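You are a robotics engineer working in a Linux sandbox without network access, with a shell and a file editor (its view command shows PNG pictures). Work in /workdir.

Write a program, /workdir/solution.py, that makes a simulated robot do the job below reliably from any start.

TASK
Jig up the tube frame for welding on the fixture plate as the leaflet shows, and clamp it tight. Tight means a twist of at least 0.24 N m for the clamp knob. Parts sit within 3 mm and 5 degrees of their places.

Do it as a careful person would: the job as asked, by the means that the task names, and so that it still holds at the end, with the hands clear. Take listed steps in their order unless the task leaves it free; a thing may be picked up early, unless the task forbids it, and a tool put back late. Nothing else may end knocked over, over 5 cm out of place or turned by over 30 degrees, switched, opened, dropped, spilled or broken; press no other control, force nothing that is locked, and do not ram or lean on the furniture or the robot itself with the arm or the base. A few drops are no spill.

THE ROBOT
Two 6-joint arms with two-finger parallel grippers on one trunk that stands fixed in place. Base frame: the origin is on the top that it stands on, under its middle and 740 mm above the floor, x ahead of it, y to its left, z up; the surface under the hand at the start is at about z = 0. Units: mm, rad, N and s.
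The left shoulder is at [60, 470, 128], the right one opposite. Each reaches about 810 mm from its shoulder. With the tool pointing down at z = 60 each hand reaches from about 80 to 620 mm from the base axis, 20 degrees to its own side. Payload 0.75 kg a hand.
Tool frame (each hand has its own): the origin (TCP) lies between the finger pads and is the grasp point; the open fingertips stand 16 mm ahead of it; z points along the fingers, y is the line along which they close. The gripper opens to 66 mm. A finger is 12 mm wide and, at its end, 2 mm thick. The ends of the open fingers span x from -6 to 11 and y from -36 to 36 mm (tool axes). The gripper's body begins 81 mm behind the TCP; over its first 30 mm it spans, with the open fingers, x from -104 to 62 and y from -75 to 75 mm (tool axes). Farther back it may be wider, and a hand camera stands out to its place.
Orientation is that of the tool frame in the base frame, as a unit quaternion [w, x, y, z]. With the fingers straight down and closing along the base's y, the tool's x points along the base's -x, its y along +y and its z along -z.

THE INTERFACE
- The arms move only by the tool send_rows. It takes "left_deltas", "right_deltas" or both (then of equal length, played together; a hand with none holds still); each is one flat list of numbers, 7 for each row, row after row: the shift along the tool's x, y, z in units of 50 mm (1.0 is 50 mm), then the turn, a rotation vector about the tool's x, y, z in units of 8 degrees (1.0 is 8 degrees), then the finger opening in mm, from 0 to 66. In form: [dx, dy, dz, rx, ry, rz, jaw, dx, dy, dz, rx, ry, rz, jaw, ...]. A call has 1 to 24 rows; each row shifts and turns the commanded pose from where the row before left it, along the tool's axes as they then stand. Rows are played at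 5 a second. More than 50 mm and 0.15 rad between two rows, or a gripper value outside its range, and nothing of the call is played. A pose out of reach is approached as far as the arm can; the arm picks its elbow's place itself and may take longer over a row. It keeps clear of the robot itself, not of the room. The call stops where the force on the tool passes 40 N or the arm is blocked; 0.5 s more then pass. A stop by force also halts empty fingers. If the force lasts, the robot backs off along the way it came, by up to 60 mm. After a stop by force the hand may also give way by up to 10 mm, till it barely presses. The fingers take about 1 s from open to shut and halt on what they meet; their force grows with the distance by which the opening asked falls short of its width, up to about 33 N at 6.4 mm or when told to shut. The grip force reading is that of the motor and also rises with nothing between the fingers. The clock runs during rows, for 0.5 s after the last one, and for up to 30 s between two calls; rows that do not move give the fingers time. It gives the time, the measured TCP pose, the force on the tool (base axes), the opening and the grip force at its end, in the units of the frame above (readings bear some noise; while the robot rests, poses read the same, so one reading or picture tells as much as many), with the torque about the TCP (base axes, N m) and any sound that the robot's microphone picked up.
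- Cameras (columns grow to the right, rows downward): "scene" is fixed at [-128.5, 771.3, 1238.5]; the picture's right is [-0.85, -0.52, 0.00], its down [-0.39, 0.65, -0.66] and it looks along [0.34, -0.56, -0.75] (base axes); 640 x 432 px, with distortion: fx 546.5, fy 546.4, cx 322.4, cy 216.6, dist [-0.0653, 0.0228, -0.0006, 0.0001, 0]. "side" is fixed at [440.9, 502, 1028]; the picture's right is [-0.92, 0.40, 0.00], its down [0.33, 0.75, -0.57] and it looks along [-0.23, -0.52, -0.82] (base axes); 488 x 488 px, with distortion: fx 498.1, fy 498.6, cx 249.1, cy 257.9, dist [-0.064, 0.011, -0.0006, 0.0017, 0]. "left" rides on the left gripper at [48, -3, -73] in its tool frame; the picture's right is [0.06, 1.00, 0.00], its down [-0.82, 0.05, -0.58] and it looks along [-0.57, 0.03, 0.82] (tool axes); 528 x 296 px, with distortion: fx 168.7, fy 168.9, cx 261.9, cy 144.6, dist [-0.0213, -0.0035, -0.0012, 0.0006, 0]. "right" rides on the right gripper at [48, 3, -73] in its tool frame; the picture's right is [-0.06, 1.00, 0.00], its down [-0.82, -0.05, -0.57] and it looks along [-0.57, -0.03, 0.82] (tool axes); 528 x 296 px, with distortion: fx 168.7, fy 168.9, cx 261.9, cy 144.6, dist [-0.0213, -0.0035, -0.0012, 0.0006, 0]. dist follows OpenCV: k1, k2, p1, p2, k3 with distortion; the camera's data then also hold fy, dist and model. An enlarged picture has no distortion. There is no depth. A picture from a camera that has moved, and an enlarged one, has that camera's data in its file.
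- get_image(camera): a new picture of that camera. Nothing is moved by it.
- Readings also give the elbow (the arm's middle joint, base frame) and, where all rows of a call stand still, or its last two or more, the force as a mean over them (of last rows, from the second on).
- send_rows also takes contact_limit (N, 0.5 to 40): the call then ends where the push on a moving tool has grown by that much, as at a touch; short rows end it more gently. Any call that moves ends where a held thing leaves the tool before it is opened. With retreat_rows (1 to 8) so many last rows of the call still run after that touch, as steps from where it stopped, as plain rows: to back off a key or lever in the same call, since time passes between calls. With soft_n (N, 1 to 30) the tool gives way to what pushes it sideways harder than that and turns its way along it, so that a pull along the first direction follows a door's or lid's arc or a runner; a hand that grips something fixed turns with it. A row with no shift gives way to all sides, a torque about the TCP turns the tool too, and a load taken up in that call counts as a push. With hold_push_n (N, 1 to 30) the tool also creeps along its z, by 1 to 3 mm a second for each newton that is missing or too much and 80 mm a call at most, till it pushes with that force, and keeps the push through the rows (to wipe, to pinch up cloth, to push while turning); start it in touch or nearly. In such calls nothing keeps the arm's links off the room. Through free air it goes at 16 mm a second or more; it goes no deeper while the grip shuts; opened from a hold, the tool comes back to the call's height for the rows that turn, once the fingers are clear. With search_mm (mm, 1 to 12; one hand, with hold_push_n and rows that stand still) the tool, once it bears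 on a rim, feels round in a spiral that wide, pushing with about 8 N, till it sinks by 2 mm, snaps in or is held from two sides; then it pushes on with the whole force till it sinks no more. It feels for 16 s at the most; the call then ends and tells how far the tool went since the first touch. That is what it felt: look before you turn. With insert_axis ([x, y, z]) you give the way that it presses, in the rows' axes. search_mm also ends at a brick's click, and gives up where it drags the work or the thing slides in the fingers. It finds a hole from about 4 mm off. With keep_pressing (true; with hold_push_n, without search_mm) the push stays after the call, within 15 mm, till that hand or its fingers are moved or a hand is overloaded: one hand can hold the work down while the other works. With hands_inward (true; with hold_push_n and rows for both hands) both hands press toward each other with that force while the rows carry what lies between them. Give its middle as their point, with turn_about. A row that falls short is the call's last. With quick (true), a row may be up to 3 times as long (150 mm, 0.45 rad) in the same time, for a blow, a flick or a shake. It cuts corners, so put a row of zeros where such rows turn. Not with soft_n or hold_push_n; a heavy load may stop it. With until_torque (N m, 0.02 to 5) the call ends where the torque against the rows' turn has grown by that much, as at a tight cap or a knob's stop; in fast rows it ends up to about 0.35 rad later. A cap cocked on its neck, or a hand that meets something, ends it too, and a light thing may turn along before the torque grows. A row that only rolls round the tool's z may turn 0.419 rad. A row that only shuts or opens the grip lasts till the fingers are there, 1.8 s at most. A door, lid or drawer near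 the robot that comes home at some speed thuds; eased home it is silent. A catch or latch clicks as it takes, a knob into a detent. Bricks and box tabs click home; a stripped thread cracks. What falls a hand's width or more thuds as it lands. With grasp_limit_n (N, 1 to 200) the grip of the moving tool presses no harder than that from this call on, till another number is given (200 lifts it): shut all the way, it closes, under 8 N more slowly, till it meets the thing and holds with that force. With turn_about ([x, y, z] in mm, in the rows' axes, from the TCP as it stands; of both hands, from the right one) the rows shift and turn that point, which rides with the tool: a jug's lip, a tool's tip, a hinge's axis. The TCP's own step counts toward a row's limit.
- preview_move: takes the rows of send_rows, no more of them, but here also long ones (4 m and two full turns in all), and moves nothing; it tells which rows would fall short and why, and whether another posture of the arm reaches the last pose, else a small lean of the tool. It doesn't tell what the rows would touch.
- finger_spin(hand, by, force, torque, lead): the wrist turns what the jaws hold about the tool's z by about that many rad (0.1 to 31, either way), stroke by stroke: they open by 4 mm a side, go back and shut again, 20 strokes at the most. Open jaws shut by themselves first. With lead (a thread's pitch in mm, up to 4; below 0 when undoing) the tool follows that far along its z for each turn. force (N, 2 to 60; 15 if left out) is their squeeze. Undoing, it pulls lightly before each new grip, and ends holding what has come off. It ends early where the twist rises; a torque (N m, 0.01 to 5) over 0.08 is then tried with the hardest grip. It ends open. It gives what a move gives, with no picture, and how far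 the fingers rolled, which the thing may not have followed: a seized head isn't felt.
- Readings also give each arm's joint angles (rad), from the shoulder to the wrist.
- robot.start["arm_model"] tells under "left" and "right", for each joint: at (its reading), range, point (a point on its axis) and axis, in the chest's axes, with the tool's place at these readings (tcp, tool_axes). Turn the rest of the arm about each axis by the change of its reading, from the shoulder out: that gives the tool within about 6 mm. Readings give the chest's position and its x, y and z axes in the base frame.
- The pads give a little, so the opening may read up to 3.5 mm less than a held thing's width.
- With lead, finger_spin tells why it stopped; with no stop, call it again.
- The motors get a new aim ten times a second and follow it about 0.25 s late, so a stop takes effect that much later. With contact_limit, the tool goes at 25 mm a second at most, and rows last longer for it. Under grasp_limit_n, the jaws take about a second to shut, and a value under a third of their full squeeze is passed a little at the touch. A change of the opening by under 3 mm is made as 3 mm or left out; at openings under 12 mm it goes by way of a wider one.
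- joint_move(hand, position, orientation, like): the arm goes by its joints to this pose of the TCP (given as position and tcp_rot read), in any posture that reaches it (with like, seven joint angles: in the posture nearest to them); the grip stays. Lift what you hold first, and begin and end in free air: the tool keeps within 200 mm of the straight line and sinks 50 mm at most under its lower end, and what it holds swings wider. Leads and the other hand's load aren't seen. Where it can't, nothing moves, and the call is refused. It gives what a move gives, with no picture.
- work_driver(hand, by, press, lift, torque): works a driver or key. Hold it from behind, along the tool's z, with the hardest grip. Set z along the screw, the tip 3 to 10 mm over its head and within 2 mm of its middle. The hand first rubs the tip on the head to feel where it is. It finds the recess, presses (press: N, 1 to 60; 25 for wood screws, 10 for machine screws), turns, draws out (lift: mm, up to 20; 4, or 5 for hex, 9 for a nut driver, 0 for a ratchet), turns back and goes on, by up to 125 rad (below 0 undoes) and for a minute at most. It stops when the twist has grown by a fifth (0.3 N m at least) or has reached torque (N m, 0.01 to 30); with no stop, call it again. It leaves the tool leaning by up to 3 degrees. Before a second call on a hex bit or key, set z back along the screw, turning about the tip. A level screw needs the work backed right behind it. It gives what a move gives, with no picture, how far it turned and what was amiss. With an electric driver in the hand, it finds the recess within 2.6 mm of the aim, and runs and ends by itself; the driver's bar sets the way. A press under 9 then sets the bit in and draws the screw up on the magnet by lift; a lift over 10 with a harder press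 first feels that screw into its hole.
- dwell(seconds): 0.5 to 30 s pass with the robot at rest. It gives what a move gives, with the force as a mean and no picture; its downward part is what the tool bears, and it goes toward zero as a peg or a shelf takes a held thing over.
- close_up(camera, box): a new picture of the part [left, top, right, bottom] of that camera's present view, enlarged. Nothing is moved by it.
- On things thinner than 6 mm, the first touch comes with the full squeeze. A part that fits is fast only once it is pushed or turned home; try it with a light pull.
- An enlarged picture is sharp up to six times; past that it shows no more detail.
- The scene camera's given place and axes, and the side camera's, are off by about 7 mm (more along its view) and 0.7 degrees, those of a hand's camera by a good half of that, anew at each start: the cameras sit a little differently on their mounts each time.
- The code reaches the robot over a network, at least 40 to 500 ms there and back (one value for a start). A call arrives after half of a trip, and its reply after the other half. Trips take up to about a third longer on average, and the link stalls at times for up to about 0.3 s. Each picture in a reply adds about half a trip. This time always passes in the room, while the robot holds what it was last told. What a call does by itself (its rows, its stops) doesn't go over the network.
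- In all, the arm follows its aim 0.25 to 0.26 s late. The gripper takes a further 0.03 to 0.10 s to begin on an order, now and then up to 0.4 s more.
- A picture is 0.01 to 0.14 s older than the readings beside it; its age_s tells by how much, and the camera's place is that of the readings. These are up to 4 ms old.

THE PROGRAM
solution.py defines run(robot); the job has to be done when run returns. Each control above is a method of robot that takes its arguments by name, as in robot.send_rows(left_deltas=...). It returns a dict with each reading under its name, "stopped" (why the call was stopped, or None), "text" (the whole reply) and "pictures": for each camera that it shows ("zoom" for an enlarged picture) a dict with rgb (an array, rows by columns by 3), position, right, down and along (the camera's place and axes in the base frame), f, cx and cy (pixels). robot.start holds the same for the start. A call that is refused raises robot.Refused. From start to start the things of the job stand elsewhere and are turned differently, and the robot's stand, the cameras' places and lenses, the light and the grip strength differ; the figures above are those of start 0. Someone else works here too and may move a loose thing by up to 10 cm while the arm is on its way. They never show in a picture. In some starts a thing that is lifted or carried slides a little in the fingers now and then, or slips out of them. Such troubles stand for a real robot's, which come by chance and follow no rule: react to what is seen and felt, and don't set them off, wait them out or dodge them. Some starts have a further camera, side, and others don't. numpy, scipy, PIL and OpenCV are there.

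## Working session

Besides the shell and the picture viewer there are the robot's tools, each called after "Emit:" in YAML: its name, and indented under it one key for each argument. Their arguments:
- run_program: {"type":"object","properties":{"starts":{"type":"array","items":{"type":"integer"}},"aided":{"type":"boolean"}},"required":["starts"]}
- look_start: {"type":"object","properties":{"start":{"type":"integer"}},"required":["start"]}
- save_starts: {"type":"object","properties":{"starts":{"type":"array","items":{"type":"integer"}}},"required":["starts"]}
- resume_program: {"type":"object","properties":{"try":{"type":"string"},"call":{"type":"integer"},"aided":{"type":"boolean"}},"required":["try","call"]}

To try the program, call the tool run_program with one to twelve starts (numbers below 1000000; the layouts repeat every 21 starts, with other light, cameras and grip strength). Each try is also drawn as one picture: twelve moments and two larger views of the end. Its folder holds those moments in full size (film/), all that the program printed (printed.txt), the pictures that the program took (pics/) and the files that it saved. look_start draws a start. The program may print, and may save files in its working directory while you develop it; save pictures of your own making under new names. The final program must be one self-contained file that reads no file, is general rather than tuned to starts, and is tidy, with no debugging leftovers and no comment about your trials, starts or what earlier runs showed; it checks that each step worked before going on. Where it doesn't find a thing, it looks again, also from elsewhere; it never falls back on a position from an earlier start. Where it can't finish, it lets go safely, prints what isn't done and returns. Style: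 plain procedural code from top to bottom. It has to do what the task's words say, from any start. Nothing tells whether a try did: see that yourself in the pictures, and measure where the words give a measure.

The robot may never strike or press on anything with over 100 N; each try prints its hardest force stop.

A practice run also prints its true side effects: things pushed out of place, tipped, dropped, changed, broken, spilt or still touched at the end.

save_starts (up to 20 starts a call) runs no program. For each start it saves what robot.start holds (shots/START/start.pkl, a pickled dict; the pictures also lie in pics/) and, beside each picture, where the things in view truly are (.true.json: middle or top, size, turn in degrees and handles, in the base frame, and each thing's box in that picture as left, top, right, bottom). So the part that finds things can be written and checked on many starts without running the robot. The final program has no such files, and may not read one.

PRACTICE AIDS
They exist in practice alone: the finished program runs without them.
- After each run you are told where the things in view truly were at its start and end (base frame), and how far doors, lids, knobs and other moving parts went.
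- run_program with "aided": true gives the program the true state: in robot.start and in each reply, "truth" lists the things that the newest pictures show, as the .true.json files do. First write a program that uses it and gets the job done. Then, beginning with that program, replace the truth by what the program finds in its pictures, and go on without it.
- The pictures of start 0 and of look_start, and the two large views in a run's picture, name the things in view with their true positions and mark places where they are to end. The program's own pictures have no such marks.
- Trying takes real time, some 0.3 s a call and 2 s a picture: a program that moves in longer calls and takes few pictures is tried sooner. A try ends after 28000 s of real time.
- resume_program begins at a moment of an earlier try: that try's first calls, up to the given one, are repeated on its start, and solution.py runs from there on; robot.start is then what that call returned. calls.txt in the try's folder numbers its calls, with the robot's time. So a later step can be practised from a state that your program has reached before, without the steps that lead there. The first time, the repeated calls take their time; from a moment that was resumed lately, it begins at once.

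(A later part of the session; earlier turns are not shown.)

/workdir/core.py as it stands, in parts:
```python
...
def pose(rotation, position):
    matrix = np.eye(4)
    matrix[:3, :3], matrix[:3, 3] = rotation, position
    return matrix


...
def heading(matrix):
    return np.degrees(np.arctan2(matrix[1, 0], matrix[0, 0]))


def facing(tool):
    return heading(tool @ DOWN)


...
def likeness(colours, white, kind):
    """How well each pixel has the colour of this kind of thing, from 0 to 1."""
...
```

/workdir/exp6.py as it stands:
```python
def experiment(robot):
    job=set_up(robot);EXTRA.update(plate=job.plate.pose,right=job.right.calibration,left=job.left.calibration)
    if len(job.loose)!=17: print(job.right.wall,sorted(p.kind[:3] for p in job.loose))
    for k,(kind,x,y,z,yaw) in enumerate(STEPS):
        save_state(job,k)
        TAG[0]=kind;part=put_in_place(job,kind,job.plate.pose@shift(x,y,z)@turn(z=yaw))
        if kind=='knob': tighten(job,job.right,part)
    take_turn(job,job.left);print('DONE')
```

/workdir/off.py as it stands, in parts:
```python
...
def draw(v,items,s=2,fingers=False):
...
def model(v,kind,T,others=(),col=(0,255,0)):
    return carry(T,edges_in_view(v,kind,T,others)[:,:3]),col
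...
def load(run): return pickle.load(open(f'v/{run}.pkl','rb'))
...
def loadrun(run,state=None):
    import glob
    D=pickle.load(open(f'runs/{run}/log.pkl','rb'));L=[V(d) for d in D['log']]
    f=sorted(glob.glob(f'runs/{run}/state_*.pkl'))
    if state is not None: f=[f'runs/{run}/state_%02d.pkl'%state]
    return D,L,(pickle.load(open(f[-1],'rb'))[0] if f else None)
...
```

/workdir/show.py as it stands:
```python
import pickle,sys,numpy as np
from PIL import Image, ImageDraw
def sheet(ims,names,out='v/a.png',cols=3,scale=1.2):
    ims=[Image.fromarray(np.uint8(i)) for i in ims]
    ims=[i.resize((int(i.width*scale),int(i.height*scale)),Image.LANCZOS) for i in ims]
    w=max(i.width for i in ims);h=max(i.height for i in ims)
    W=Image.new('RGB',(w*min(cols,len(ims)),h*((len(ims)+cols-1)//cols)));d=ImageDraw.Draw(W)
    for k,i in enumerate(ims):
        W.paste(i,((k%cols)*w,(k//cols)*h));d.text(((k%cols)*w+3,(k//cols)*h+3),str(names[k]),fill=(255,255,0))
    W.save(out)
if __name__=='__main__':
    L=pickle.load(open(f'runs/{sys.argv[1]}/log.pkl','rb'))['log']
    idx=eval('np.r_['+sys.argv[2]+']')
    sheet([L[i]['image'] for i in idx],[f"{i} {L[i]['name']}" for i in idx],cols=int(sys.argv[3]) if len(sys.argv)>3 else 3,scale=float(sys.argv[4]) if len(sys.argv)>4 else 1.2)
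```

Emit:
run_program:
  starts: [0,1,2,3,4,5]

```text
start 0: the program ran to its end; ended at 462 s after 289 calls; force stops 0; side effects: none; picture: runs/018_start0/film.png
truly, at the start (base frame, mm): round stop middle [419.0, -424.0, 23.0], turned -91.0 degrees; round stop middle [418.0, -481.0, 23.0], turned -91.0 degrees; round stop middle [416.0, -538.0, 23.0], turned -91.0 degrees; round stop middle [474.0, -425.0, 23.0], turned -91.0 degrees; round stop middle [473.0, -482.0, 23.0], turned -91.0 degrees; round stop middle [471.0, -539.0, 23.0], turned -91.0 degrees; fence bar middle [299.0, -421.0, 20.0], turned -91.0 degrees; fence bar middle [298.0, -478.0, 20.0], turned -91.0 degrees; long tube middle [295.0, -5.0, 13.0], turned 0.0 degrees; long tube middle [223.0, 57.0, 13.0], turned -2.0 degrees; short tube middle [238.0, 118.0, 13.0], turned -3.0 degrees; short tube middle [391.0, 150.0, 13.0], turned 33.0 degrees; short tube middle [166.0, 172.0, 13.0], turned 6.0 degrees; clamp strap middle [453.0, -17.0, 5.0], turned -79.0 degrees; clamp strap middle [466.0, -264.0, 5.0], turned -99.0 degrees; clamp knob middle [251.0, -540.0, 41.0], turned -91.0 degrees
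truly, at the end (base frame, mm): round stop middle [400.0, -125.0, 35.0], turned -91.0 degrees; round stop middle [250.0, -175.0, 35.0], turned -90.0 degrees; round stop middle [400.0, -275.0, 35.0], turned -91.0 degrees; round stop middle [200.0, -125.0, 35.0], turned -91.0 degrees; round stop middle [350.0, -225.0, 35.0], turned -91.0 degrees; round stop middle [200.0, -275.0, 35.0], turned -90.0 degrees; fence bar middle [300.0, -75.0, 32.0], turned -90.0 degrees; fence bar middle [300.0, -325.0, 32.0], turned -90.0 degrees; long tube middle [295.0, -5.0, 13.0], turned 0.0 degrees; long tube middle [223.0, 57.0, 13.0], turned -2.0 degrees; short tube middle [238.0, 118.0, 13.0], turned -3.0 degrees; short tube middle [391.0, 150.0, 13.0], turned 33.0 degrees; short tube middle [166.0, 172.0, 13.0], turned 6.0 degrees; clamp strap middle [453.0, -17.0, 5.0], turned -79.0 degrees; clamp strap middle [466.0, -264.0, 5.0], turned -99.0 degrees; clamp knob middle [253.0, -540.0, 41.0], turned -91.0 degrees
long tube: the long tube is not where it was
long tube: the long tube is not where it was
long tube: the long tube is not where it was
long tube: the long tube is not where it was
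long tube: the long tube is not where it was
long tube: the long tube is not where it was
CRASH Traceback (most recent call last):
  File "solution.py", line 1331, in run
    experiment(Counting(robot))
    ~~~~~~~~~~^^^^^^^^^^^^^^^^^
  File "solution.py", line 1356, in experiment
    TAG[0]=kind;part=put_in_place(job,kind,job.plate.pose@shift(x,y,z)@turn(z=yaw))
                     ~~~~~~~~~~~~^^^^^^^^^^^^^^^^^^^^^^^^^^^^^^^^^^^^^^^^^^^^^^^^^^
  File "solution.py", line 1273, in put_in_place
    raise Trouble("the %s could not be put in place" % kind)
<run_path>.Trouble: the long tube could not be put in place

start 1: the program ran to its end; ended at 579 s after 379 calls; force stops 1, the hardest at 40 N; side effects: none; picture: runs/018_start1/film.png
truly, at the start (base frame, mm): round stop middle [407.0, -391.0, 23.0], turned -82.0 degrees; round stop middle [415.0, -448.0, 23.0], turned -82.0 degrees; round stop middle [422.0, -504.0, 23.0], turned -82.0 degrees; round stop middle [461.0, -384.0, 23.0], turned -82.0 degrees; round stop middle [469.0, -440.0, 23.0], turned -82.0 degrees; round stop middle [477.0, -497.0, 23.0], turned -82.0 degrees; fence bar middle [288.0, -408.0, 20.0], turned -82.0 degrees; fence bar middle [296.0, -464.0, 20.0], turned -82.0 degrees; long tube middle [303.0, 2.0, 13.0], turned 0.0 degrees; long tube middle [290.0, 56.0, 13.0], turned -3.0 degrees; short tube middle [150.0, 113.0, 13.0], turned 2.0 degrees; short tube middle [432.0, 149.0, 13.0], turned -21.0 degrees; short tube middle [234.0, 188.0, 13.0], turned -12.0 degrees; clamp strap middle [465.0, -32.0, 5.0], turned -83.0 degrees; clamp strap middle [490.0, -219.0, 5.0], turned -86.0 degrees; clamp knob middle [260.0, -533.0, 41.0], turned -82.0 degrees
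truly, at the end (base frame, mm): round stop middle [200.0, -125.0, 35.0], turned -81.0 degrees; round stop middle [250.0, -175.0, 35.0], turned -80.0 degrees; round stop middle [400.0, -275.0, 35.0], turned -81.0 degrees; round stop middle [400.0, -125.0, 35.0], turned -80.0 degrees; round stop middle [350.0, -225.0, 35.0], turned -79.0 degrees; round stop middle [200.0, -275.0, 35.0], turned -81.0 degrees; fence bar middle [300.0, -75.0, 32.0], turned -90.0 degrees; fence bar middle [300.0, -325.0, 32.0], turned -90.0 degrees; long tube middle [375.0, -199.0, 45.0], turned 90.0 degrees; long tube middle [225.0, -200.0, 45.0], turned -90.0 degrees; short tube middle [151.0, 111.0, 13.0], turned 2.0 degrees; short tube middle [432.0, 149.0, 13.0], turned -21.0 degrees; short tube middle [234.0, 176.0, 13.0], turned -13.0 degrees; clamp strap middle [465.0, -32.0, 5.0], turned -83.0 degrees; clamp strap middle [490.0, -219.0, 5.0], turned -86.0 degrees; clamp knob middle [259.0, -532.0, 41.0], turned -82.0 degrees
short tube: something is in the way of the fingers
short tube: the short tube is not where it was
short tube: stopped in row 14 (right hand): the force on the tool passed its limit at 40 N (the readings are from after the stop); the commanded pose is now the measured one
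short tube: something is in the way of the fingers
short tube: something is in the way of the fingers
short tube: something is in the way of the fingers
CRASH Traceback (most recent call last):
  File "solution.py", line 1331, in run
    experiment(Counting(robot))
    ~~~~~~~~~~^^^^^^^^^^^^^^^^^
  File "solution.py", line 1356, in experiment
    TAG[0]=kind;part=put_in_place(job,kind,job.plate.pose@shift(x,y,z)@turn(z=yaw))
                     ~~~~~~~~~~~~^^^^^^^^^^^^^^^^^^^^^^^^^^^^^^^^^^^^^^^^^^^^^^^^^^
  File "solution.py", line 1273, in put_in_place
    raise Trouble("the %s could not be put in place" % kind)
<run_path>.Trouble: the short tube could not be put in place

start 2: the program ran to its end; ended at 470 s after 289 calls; force stops 0; side effects: none; picture: runs/018_start2/film.png
truly, at the start (base frame, mm): round stop middle [404.0, -407.0, 23.0], turned -90.0 degrees; round stop middle [404.0, -464.0, 23.0], turned -90.0 degrees; round stop middle [403.0, -521.0, 23.0], turned -90.0 degrees; round stop middle [459.0, -408.0, 23.0], turned -90.0 degrees; round stop middle [459.0, -465.0, 23.0], turned -90.0 degrees; round stop middle [458.0, -522.0, 23.0], turned -90.0 degrees; fence bar middle [284.0, -406.0, 20.0], turned -90.0 degrees; fence bar middle [284.0, -463.0, 20.0], turned -90.0 degrees; long tube middle [187.0, -33.0, 13.0], turned -2.0 degrees; long tube middle [279.0, 38.0, 13.0], turned -13.0 degrees; short tube middle [232.0, 116.0, 13.0], turned 4.0 degrees; short tube middle [420.0, 146.0, 13.0], turned -1.0 degrees; short tube middle [227.0, 184.0, 13.0], turned 2.0 degrees; clamp strap middle [462.0, -31.0, 5.0], turned -83.0 degrees; clamp strap middle [482.0, -252.0, 5.0], turned -96.0 degrees; clamp knob middle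 [238.0, -526.0, 41.0], turned -90.0 degrees
truly, at the end (base frame, mm): round stop middle [400.0, -125.0, 35.0], turned -91.0 degrees; round stop middle [250.0, -175.0, 35.0], turned -91.0 degrees; round stop middle [400.0, -275.0, 35.0], turned -91.0 degrees; round stop middle [200.0, -125.0, 35.0], turned -97.0 degrees; round stop middle [350.0, -225.0, 35.0], turned -96.0 degrees; round stop middle [200.0, -275.0, 35.0], turned -91.0 degrees; fence bar middle [300.0, -75.0, 32.0], turned -90.0 degrees; fence bar middle [300.0, -325.0, 32.0], turned -90.0 degrees; long tube middle [187.0, -33.0, 13.0], turned -2.0 degrees; long tube middle [279.0, 38.0, 13.0], turned -13.0 degrees; short tube middle [232.0, 116.0, 13.0], turned 4.0 degrees; short tube middle [420.0, 146.0, 13.0], turned -1.0 degrees; short tube middle [227.0, 184.0, 13.0], turned 2.0 degrees; clamp strap middle [462.0, -31.0, 5.0], turned -83.0 degrees; clamp strap middle [482.0, -252.0, 5.0], turned -96.0 degrees; clamp knob middle [238.0, -526.0, 41.0], turned -90.0 degrees
long tube: the long tube is not where it was
long tube: the long tube is not where it was
long tube: the long tube is not where it was
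long tube: the long tube is not where it was
long tube: the long tube is not where it was
long tube: the long tube is not where it was
CRASH Traceback (most recent call last):
  File "solution.py", line 1331, in run
    experiment(Counting(robot))
    ~~~~~~~~~~^^^^^^^^^^^^^^^^^
  File "solution.py", line 1356, in experiment
    TAG[0]=kind;part=put_in_place(job,kind,job.plate.pose@shift(x,y,z)@turn(z=yaw))
                     ~~~~~~~~~~~~^^^^^^^^^^^^^^^^^^^^^^^^^^^^^^^^^^^^^^^^^^^^^^^^^^
  File "solution.py", line 1273, in put_in_place
    raise Trouble("the %s could not be put in place" % kind)
<run_path>.Trouble: the long tube could not be put in place

start 3: the program ran to its end; ended at 685 s after 467 calls; force stops 0; side effects: none; picture: runs/018_start3/film.png
truly, at the start (base frame, mm): round stop middle [374.0, -400.0, 23.0], turned -88.0 degrees; round stop middle [376.0, -457.0, 23.0], turned -88.0 degrees; round stop middle [377.0, -514.0, 23.0], turned -88.0 degrees; round stop middle [429.0, -398.0, 23.0], turned -88.0 degrees; round stop middle [431.0, -455.0, 23.0], turned -88.0 degrees; round stop middle [432.0, -512.0, 23.0], turned -88.0 degrees; fence bar middle [254.0, -403.0, 20.0], turned -88.0 degrees; fence bar middle [256.0, -460.0, 20.0], turned -88.0 degrees; long tube middle [289.0, -3.0, 13.0], turned 1.0 degrees; long tube middle [286.0, 58.0, 13.0], turned -3.0 degrees; short tube middle [207.0, 113.0, 13.0], turned 3.0 degrees; short tube middle [408.0, 136.0, 13.0], turned 22.0 degrees; short tube middle [276.0, 206.0, 13.0], turned 3.0 degrees; clamp strap middle [444.0, -21.0, 5.0], turned -94.0 degrees; clamp strap middle [479.0, -271.0, 5.0], turned -92.0 degrees; clamp knob middle [212.0, -524.0,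 41.0], turned -88.0 degrees
truly, at the end (base frame, mm): round stop middle [200.0, -125.0, 35.0], turned -82.0 degrees; round stop middle [250.0, -175.0, 35.0], turned -84.0 degrees; round stop middle [200.0, -275.0, 35.0], turned -88.0 degrees; round stop middle [400.0, -125.0, 35.0], turned -88.0 degrees; round stop middle [350.0, -225.0, 35.0], turned -87.0 degrees; round stop middle [400.0, -275.0, 35.0], turned -88.0 degrees; fence bar middle [300.0, -75.0, 32.0], turned -90.0 degrees; fence bar middle [300.0, -325.0, 32.0], turned -90.0 degrees; long tube middle [376.0, -199.0, 45.0], turned 90.0 degrees; long tube middle [224.0, -201.0, 45.0], turned -90.0 degrees; short tube middle [299.0, -298.0, 45.0], turned 0.0 degrees; short tube middle [285.0, -126.0, 58.0], turned 2.0 degrees; short tube middle [300.0, -201.0, 45.0], turned 0.0 degrees; clamp strap middle [444.0, -21.0, 5.0], turned -94.0 degrees; clamp strap middle [479.0, -271.0, 5.0], turned -92.0 degrees; clamp knob middle [212.0, -521.0, 41.0], turned -89.0 degrees
-700 ['fen', 'fen', 'kno', 'kno', 'lon', 'lon', 'sho', 'sho', 'sho', 'sho', 'sto', 'sto', 'sto', 'sto', 'sto', 'sto', 'str', 'str']
short tube: the short tube slipped out of the fingers
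short tube: there is no room to take the short tube
short tube: there is no room to take the short tube
short tube: there is no room to take the short tube
short tube: there is no room to take the short tube
short tube: there is no room to take the short tube
short tube: there is no room to take the short tube
CRASH Traceback (most recent call last):
  File "solution.py", line 1331, in run
    experiment(Counting(robot))
    ~~~~~~~~~~^^^^^^^^^^^^^^^^^
  File "solution.py", line 1356, in experiment
    TAG[0]=kind;part=put_in_place(job,kind,job.plate.pose@shift(x,y,z)@turn(z=yaw))
                     ~~~~~~~~~~~~^^^^^^^^^^^^^^^^^^^^^^^^^^^^^^^^^^^^^^^^^^^^^^^^^^
  File "solution.py", line 1273, in put_in_place
    raise Trouble("the %s could not be put in place" % kind)
<run_path>.Trouble: the short tube could not be put in place

start 4: the program ran to its end; ended at 0 s after 0 calls; force stops 0; side effects: none; picture: runs/018_start4/film.png
truly, at the start (base frame, mm): round stop middle [415.0, -420.0, 23.0], turned -87.0 degrees; round stop middle [418.0, -477.0, 23.0], turned -87.0 degrees; round stop middle [421.0, -533.0, 23.0], turned -87.0 degrees; round stop middle [470.0, -417.0, 23.0], turned -87.0 degrees; round stop middle [473.0, -473.0, 23.0], turned -87.0 degrees; round stop middle [476.0, -530.0, 23.0], turned -87.0 degrees; fence bar middle [295.0, -426.0, 20.0], turned -87.0 degrees; fence bar middle [298.0, -483.0, 20.0], turned -87.0 degrees; long tube middle [270.0, -11.0, 13.0], turned 2.0 degrees; long tube middle [278.0, 50.0, 13.0], turned 3.0 degrees; short tube middle [232.0, 105.0, 13.0], turned -3.0 degrees; short tube middle [383.0, 138.0, 13.0], turned 31.0 degrees; short tube middle [172.0, 162.0, 13.0], turned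 8.0 degrees; clamp strap middle [481.0, -42.0, 5.0], turned -89.0 degrees; clamp strap middle [467.0, -234.0, 5.0], turned -98.0 degrees; clamp knob middle [257.0, -549.0, 41.0], turned -87.0 degrees
truly, at the end (base frame, mm): round stop middle [415.0, -420.0, 23.0], turned -87.0 degrees; round stop middle [418.0, -477.0, 23.0], turned -87.0 degrees; round stop middle [421.0, -533.0, 23.0], turned -87.0 degrees; round stop middle [470.0, -417.0, 23.0], turned -87.0 degrees; round stop middle [473.0, -473.0, 23.0], turned -87.0 degrees; round stop middle [476.0, -530.0, 23.0], turned -87.0 degrees; fence bar middle [295.0, -426.0, 20.0], turned -87.0 degrees; fence bar middle [298.0, -483.0, 20.0], turned -87.0 degrees; long tube middle [270.0, -11.0, 13.0], turned 2.0 degrees; long tube middle [278.0, 50.0, 13.0], turned 3.0 degrees; short tube middle [232.0, 105.0, 13.0], turned -3.0 degrees; short tube middle [383.0, 138.0, 13.0], turned 31.0 degrees; short tube middle [172.0, 162.0, 13.0], turned 8.0 degrees; clamp strap middle [481.0, -42.0, 5.0], turned -89.0 degrees; clamp strap middle [467.0, -234.0, 5.0], turned -98.0 degrees; clamp knob middle [257.0, -549.0, 41.0], turned -87.0 degrees
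CRASH ing(robot))
    ~~~~~~~~~~^^^^^^^^^^^^^^^^^
  File "solution.py", line 1352, in experiment
    job=set_up(robot);EXTRA.update(plate=job.plate.pose,right=job.right.calibration,left=job.left.calibration)
  File "solution.py", line 1278, in set_up
    take_turn(job, job.right)
    ~~~~~~~~~^^^^^^^^^^^^^^^^
  File "solution.py", line 862, in take_turn
    move(other, shift(z=max(0, 150 - where(other)[2, 3])) @ where(other), HOME[other.name])
    ~~~~^^^^^^^^^^^^^^^^^^^^^^^^^^^^^^^^^^^^^^^^^^^^^^^^^^^^^^^^^^^^^^^^^^^^^^^^^^^^^^^^^^^
  File "solution.py", line 223, in move
    raise Trouble("a pose is out of the %s arm's reach" % arm.name)
<run_path>.Trouble: a pose is out of the left arm's reach

start 5: the program ran to its end; ended at 689 s after 492 calls; force stops 0; side effects: none; picture: runs/018_start5/film.png
truly, at the start (base frame, mm): round stop middle [409.0, -419.0, 23.0], turned -88.0 degrees; round stop middle [411.0, -476.0, 23.0], turned -88.0 degrees; round stop middle [413.0, -533.0, 23.0], turned -88.0 degrees; round stop middle [464.0, -417.0, 23.0], turned -88.0 degrees; round stop middle [466.0, -474.0, 23.0], turned -88.0 degrees; round stop middle [468.0, -531.0, 23.0], turned -88.0 degrees; fence bar middle [289.0, -423.0, 20.0], turned -88.0 degrees; fence bar middle [291.0, -480.0, 20.0], turned -88.0 degrees; long tube middle [288.0, -15.0, 13.0], turned 2.0 degrees; long tube middle [278.0, 48.0, 13.0], turned 7.0 degrees; short tube middle [192.0, 114.0, 13.0], turned -5.0 degrees; short tube middle [505.0, 81.0, 13.0], turned 3.0 degrees; short tube middle [346.0, 169.0, 13.0], turned 6.0 degrees; clamp strap middle [438.0, -48.0, 5.0], turned -88.0 degrees; clamp strap middle [473.0, -240.0, 5.0], turned -100.0 degrees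; clamp knob middle [248.0, -545.0, 41.0], turned -88.0 degrees
truly, at the end (base frame, mm): round stop middle [400.0, -125.0, 35.0], turned -96.0 degrees; round stop middle [250.0, -175.0, 35.0], turned -85.0 degrees; round stop middle [401.0, -275.0, 35.0], turned -80.0 degrees; round stop middle [200.0, -125.0, 35.0], turned -89.0 degrees; round stop middle [350.0, -225.0, 35.0], turned -81.0 degrees; round stop middle [200.0, -275.0, 35.0], turned -89.0 degrees; fence bar middle [300.0, -75.0, 32.0], turned -90.0 degrees; fence bar middle [300.0, -325.0, 32.0], turned -90.0 degrees; long tube middle [375.0, -199.0, 45.0], turned 91.0 degrees; long tube middle [225.0, -199.0, 45.0], turned 91.0 degrees; short tube middle [302.0, -299.0, 45.0], turned 0.0 degrees; short tube middle [300.0, -200.0, 45.0], turned 0.0 degrees; short tube middle [299.0, -100.0, 45.0], turned 0.0 degrees; clamp strap middle [301.0, -274.0, 62.0], turned -180.0 degrees; clamp strap middle [284.0, -124.0, 62.0], turned 178.0 degrees; clamp knob middle [248.0, -544.0, 41.0], turned -88.0 degrees
knob: stopped in row 12 (right hand): the arm was blocked (forearm on something outside); the commanded pose is now the measured one
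knob: stopped in row 3 (right hand): the arm was blocked (forearm on something outside); the commanded pose is now the measured one
knob: stopped in row 3 (right hand): the arm was blocked (forearm on something outside); the commanded pose is now the measured one
knob: stopped in row 3 (right hand): the arm was blocked (forearm on something outside); the commanded pose is now the measured one
knob: stopped in row 3 (right hand): the arm was blocked (forearm on something outside); the commanded pose is now the measured one
knob: stopped in row 3 (right hand): the arm was blocked (forearm on something outside); the commanded pose is now the measured one
CRASH Traceback (most recent call last):
  File "solution.py", line 1331, in run
    experiment(Counting(robot))
    ~~~~~~~~~~^^^^^^^^^^^^^^^^^
  File "solution.py", line 1356, in experiment
    TAG[0]=kind;part=put_in_place(job,kind,job.plate.pose@shift(x,y,z)@turn(z=yaw))
                     ~~~~~~~~~~~~^^^^^^^^^^^^^^^^^^^^^^^^^^^^^^^^^^^^^^^^^^^^^^^^^^
  File "solution.py", line 1273, in put_in_place
    raise Trouble("the %s could not be put in place" % kind)
<run_path>.Trouble: the knob could not be put in place
```

```bash
cd /workdir; for s in 0 1 2 3 5; do echo "== $s"; grep -E "FAIL|TROUBLE|SLID" runs/018_start$s/notes.txt | cut -c1-170 | head -7; done; grep "examine long" runs/018_start[02]/notes.txt | head -4; grep -c wiggle runs/018_start*/notes.txt
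```

```text
== 0
126 SLID stop sh0.67 n36 #52 [3.4 -0.2 -4.6 0.0 -4.9 0.0] / 0.27 0.67
129 SLID stop sh0.93 n66 #54 [-1.5 -0.5 3.7 -0.1 5.1 -0.0] / 0.61 0.93
175 FAIL long tube the long tube is not where it was call 245
178 FAIL long tube the long tube is not where it was call 250
185 FAIL long tube the long tube is not where it was call 261
188 FAIL long tube the long tube is not where it was call 266
195 FAIL long tube the long tube is not where it was call 277
== 1
46 SLID stop sh0.97 n65 #28 [0.2 -1.4 -0.5 0.0 0.1 -0.0] / 0.43 0.97
67 SLID stop sh0.82 n55 #34 [0.0 -1.4 -0.4 -0.0 0.1 -0.0] / 0.31 0.82
108 SLID stop sh0.88 n59 #46 [0.3 -1.2 -0.6 -0.1 0.1 -0.0] / 0.38 0.88
170 SLID fence sh0.85 n112 #64 [-0.1 0.2 1.1 -0.0 -1.0 0.2] / 0.76 0.85
186 SLID long tube sh0.97 n102 #70 [0.4 0.4 3.3 0.0 -2.1 -0.2] / 0.72 0.97
189 SLID long tube sh0.82 n84 #72 [-0.1 -1.5 -1.7 -0.0 0.9 0.2] / 0.30 0.82
243 FAIL short tube something is in the way of the fingers call 330
== 2
70 SLID stop sh0.89 n64 #34 [-0.8 1.3 1.7 -0.1 -0.3 0.0] / 0.32 0.89
109 SLID stop sh0.91 n64 #46 [-0.7 1.1 1.5 -0.1 -0.1 0.0] / 0.34 0.91
127 SLID stop sh0.91 n60 #52 [-1.1 1.1 2.0 0.0 -0.0 0.0] / 0.68 0.91
145 SLID fence sh0.86 n118 #58 [-0.4 -0.3 1.9 -0.0 -1.5 -0.1] / 0.66 0.86
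175 FAIL long tube the long tube is not where it was call 245
178 FAIL long tube the long tube is not where it was call 250
184 FAIL long tube the long tube is not where it was call 259
== 3
69 SLID stop sh0.94 n67 #34 [2.0 -0.6 -1.6 -0.2 0.1 -0.0] / 0.23 0.94
107 SLID stop sh0.88 n61 #46 [0.4 -0.6 -1.9 0.1 0.1 -0.0] / 0.78 0.88
184 SLID long tube sh0.87 n90 #72 [-0.4 -1.5 -0.9 -0.0 0.5 0.3] / 0.32 0.87
210 SLID long tube sh0.94 n93 #80 [0.9 -0.3 -1.2 -0.0 3.9 0.0] / 0.70 0.94
231 SLID short tube sh0.85 n79 #84 [-1.0 0.1 2.4 -0.0 -1.2 -0.1] / 0.68 0.85
246 SLID short tube sh0.81 n75 #87 [-0.6 1.0 2.4 0.0 -0.6 -0.1] / 0.52 0.81
269 SLID short tube sh0.81 n76 #93 [-0.8 -0.2 4.0 -0.0 -2.1 -0.2] / 0.59 0.81
== 5
47 SLID stop sh0.85 n58 #28 [-0.3 1.2 -0.1 -0.0 -0.1 -0.0] / 0.36 0.85
110 SLID stop sh0.81 n59 #48 [0.9 0.2 5.9 0.1 12.2 -0.0] / 0.34 0.81
162 SLID fence sh0.66 n85 #64 [0.1 0.6 3.5 -0.0 -2.2 0.0] / 0.56 0.66
165 SLID fence sh0.86 n107 #66 [0.4 0.1 -3.3 -0.0 1.7 0.2] / 0.62 0.86
180 SLID long tube sh0.93 n89 #70 [0.4 0.5 3.3 0.0 -1.8 -0.2] / 0.76 0.93
206 SLID long tube sh0.94 n91 #78 [-0.2 0.1 3.1 -0.0 -1.6 -0.1] / 0.69 0.94
227 SLID short tube sh0.90 n78 #82 [-1.4 -0.4 2.6 0.0 -1.9 0.1] / 0.67 0.90
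runs/018_start0/notes.txt:6
runs/018_start1/notes.txt:4
runs/018_start2/notes.txt:5
runs/018_start3/notes.txt:7
runs/018_start5/notes.txt:6
```

```bash
cd /workdir && python3 - <<'E'
from off import *
ims=[];names=[]
for s in (0,2):
    D,L,job=loadrun(f'018_start{s}')
    k=[i for i,v in enumerate(L) if v.name=='long tube'][0];v=L[k]
    parts=[p for p in job.loose if p.kind=='long tube'];print([(p.pose[:2,3],round(heading(p.pose)),round(float(p.score),2)) for p in parts],v.tool[:3,3],facing(v.tool))
    im=draw(v,[model(v,'long tube',p.pose) for p in parts],2);ims.append(im)
    ims.append(cv2.resize(np.uint8(np.dstack([likeness(v.image,v.white,'long tube')]*3)*255),None,fx=2,fy=2));names+=[s,s]
sheet(ims,names,cols=2,scale=.6)
D=pickle.load(open('runs/018_start4/log.pkl','rb'));print(D['extra']['left_position'],D['extra']['left_joint angles'],D['extra']['right_position'],D['extra']['right_joint angles'])
E
```

```text
[(array([218.,  60.]), -3, 0.82), (array([292.,   0.]), 0, 0.63)] [167.88 -21.08 105.13] -2.0777268077790123
[(array([188., -36.]), -3, 0.81), (array([278.,  36.]), -12, 0.67)] [ 149.33 -105.93  108.75] -2.221958197641823
[290.8, -5.3, 222.5] [1.119, 0.834, 0.0, 0.264, 0.0, 2.049, 1.117] [286.1, -305.8, 304.0] [0.628, -0.23, 0.0, 1.566, 0.0, 1.817, 0.627]
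```

```bash
cd /workdir && wc -l src/*.py dev_common.py exp6.py off.py && ls runs | tail -30
```

```text
  233 src/a_base.py
  224 src/b_vision.py
   48 src/c_parts.py
  132 src/d_calib.py
  150 src/e_spot.py
  417 src/f_hand.py
   82 src/g_job.py
   64 dev_common.py
    8 exp6.py
   64 off.py
 1422 total
003_start2
004_start2
005_start0
005_start2
006_start0
006_start2
006_start6
007_start2
007_start6
008_start2
009_start6
010_start0
010_start10
010_start15
010_start3
010_start4
010_start9
011_start6
012_start6
013_start6
014_start6
015_start6
016_start6
017_start6
018_start0
018_start1
018_start2
018_start3
018_start4
018_start5
```

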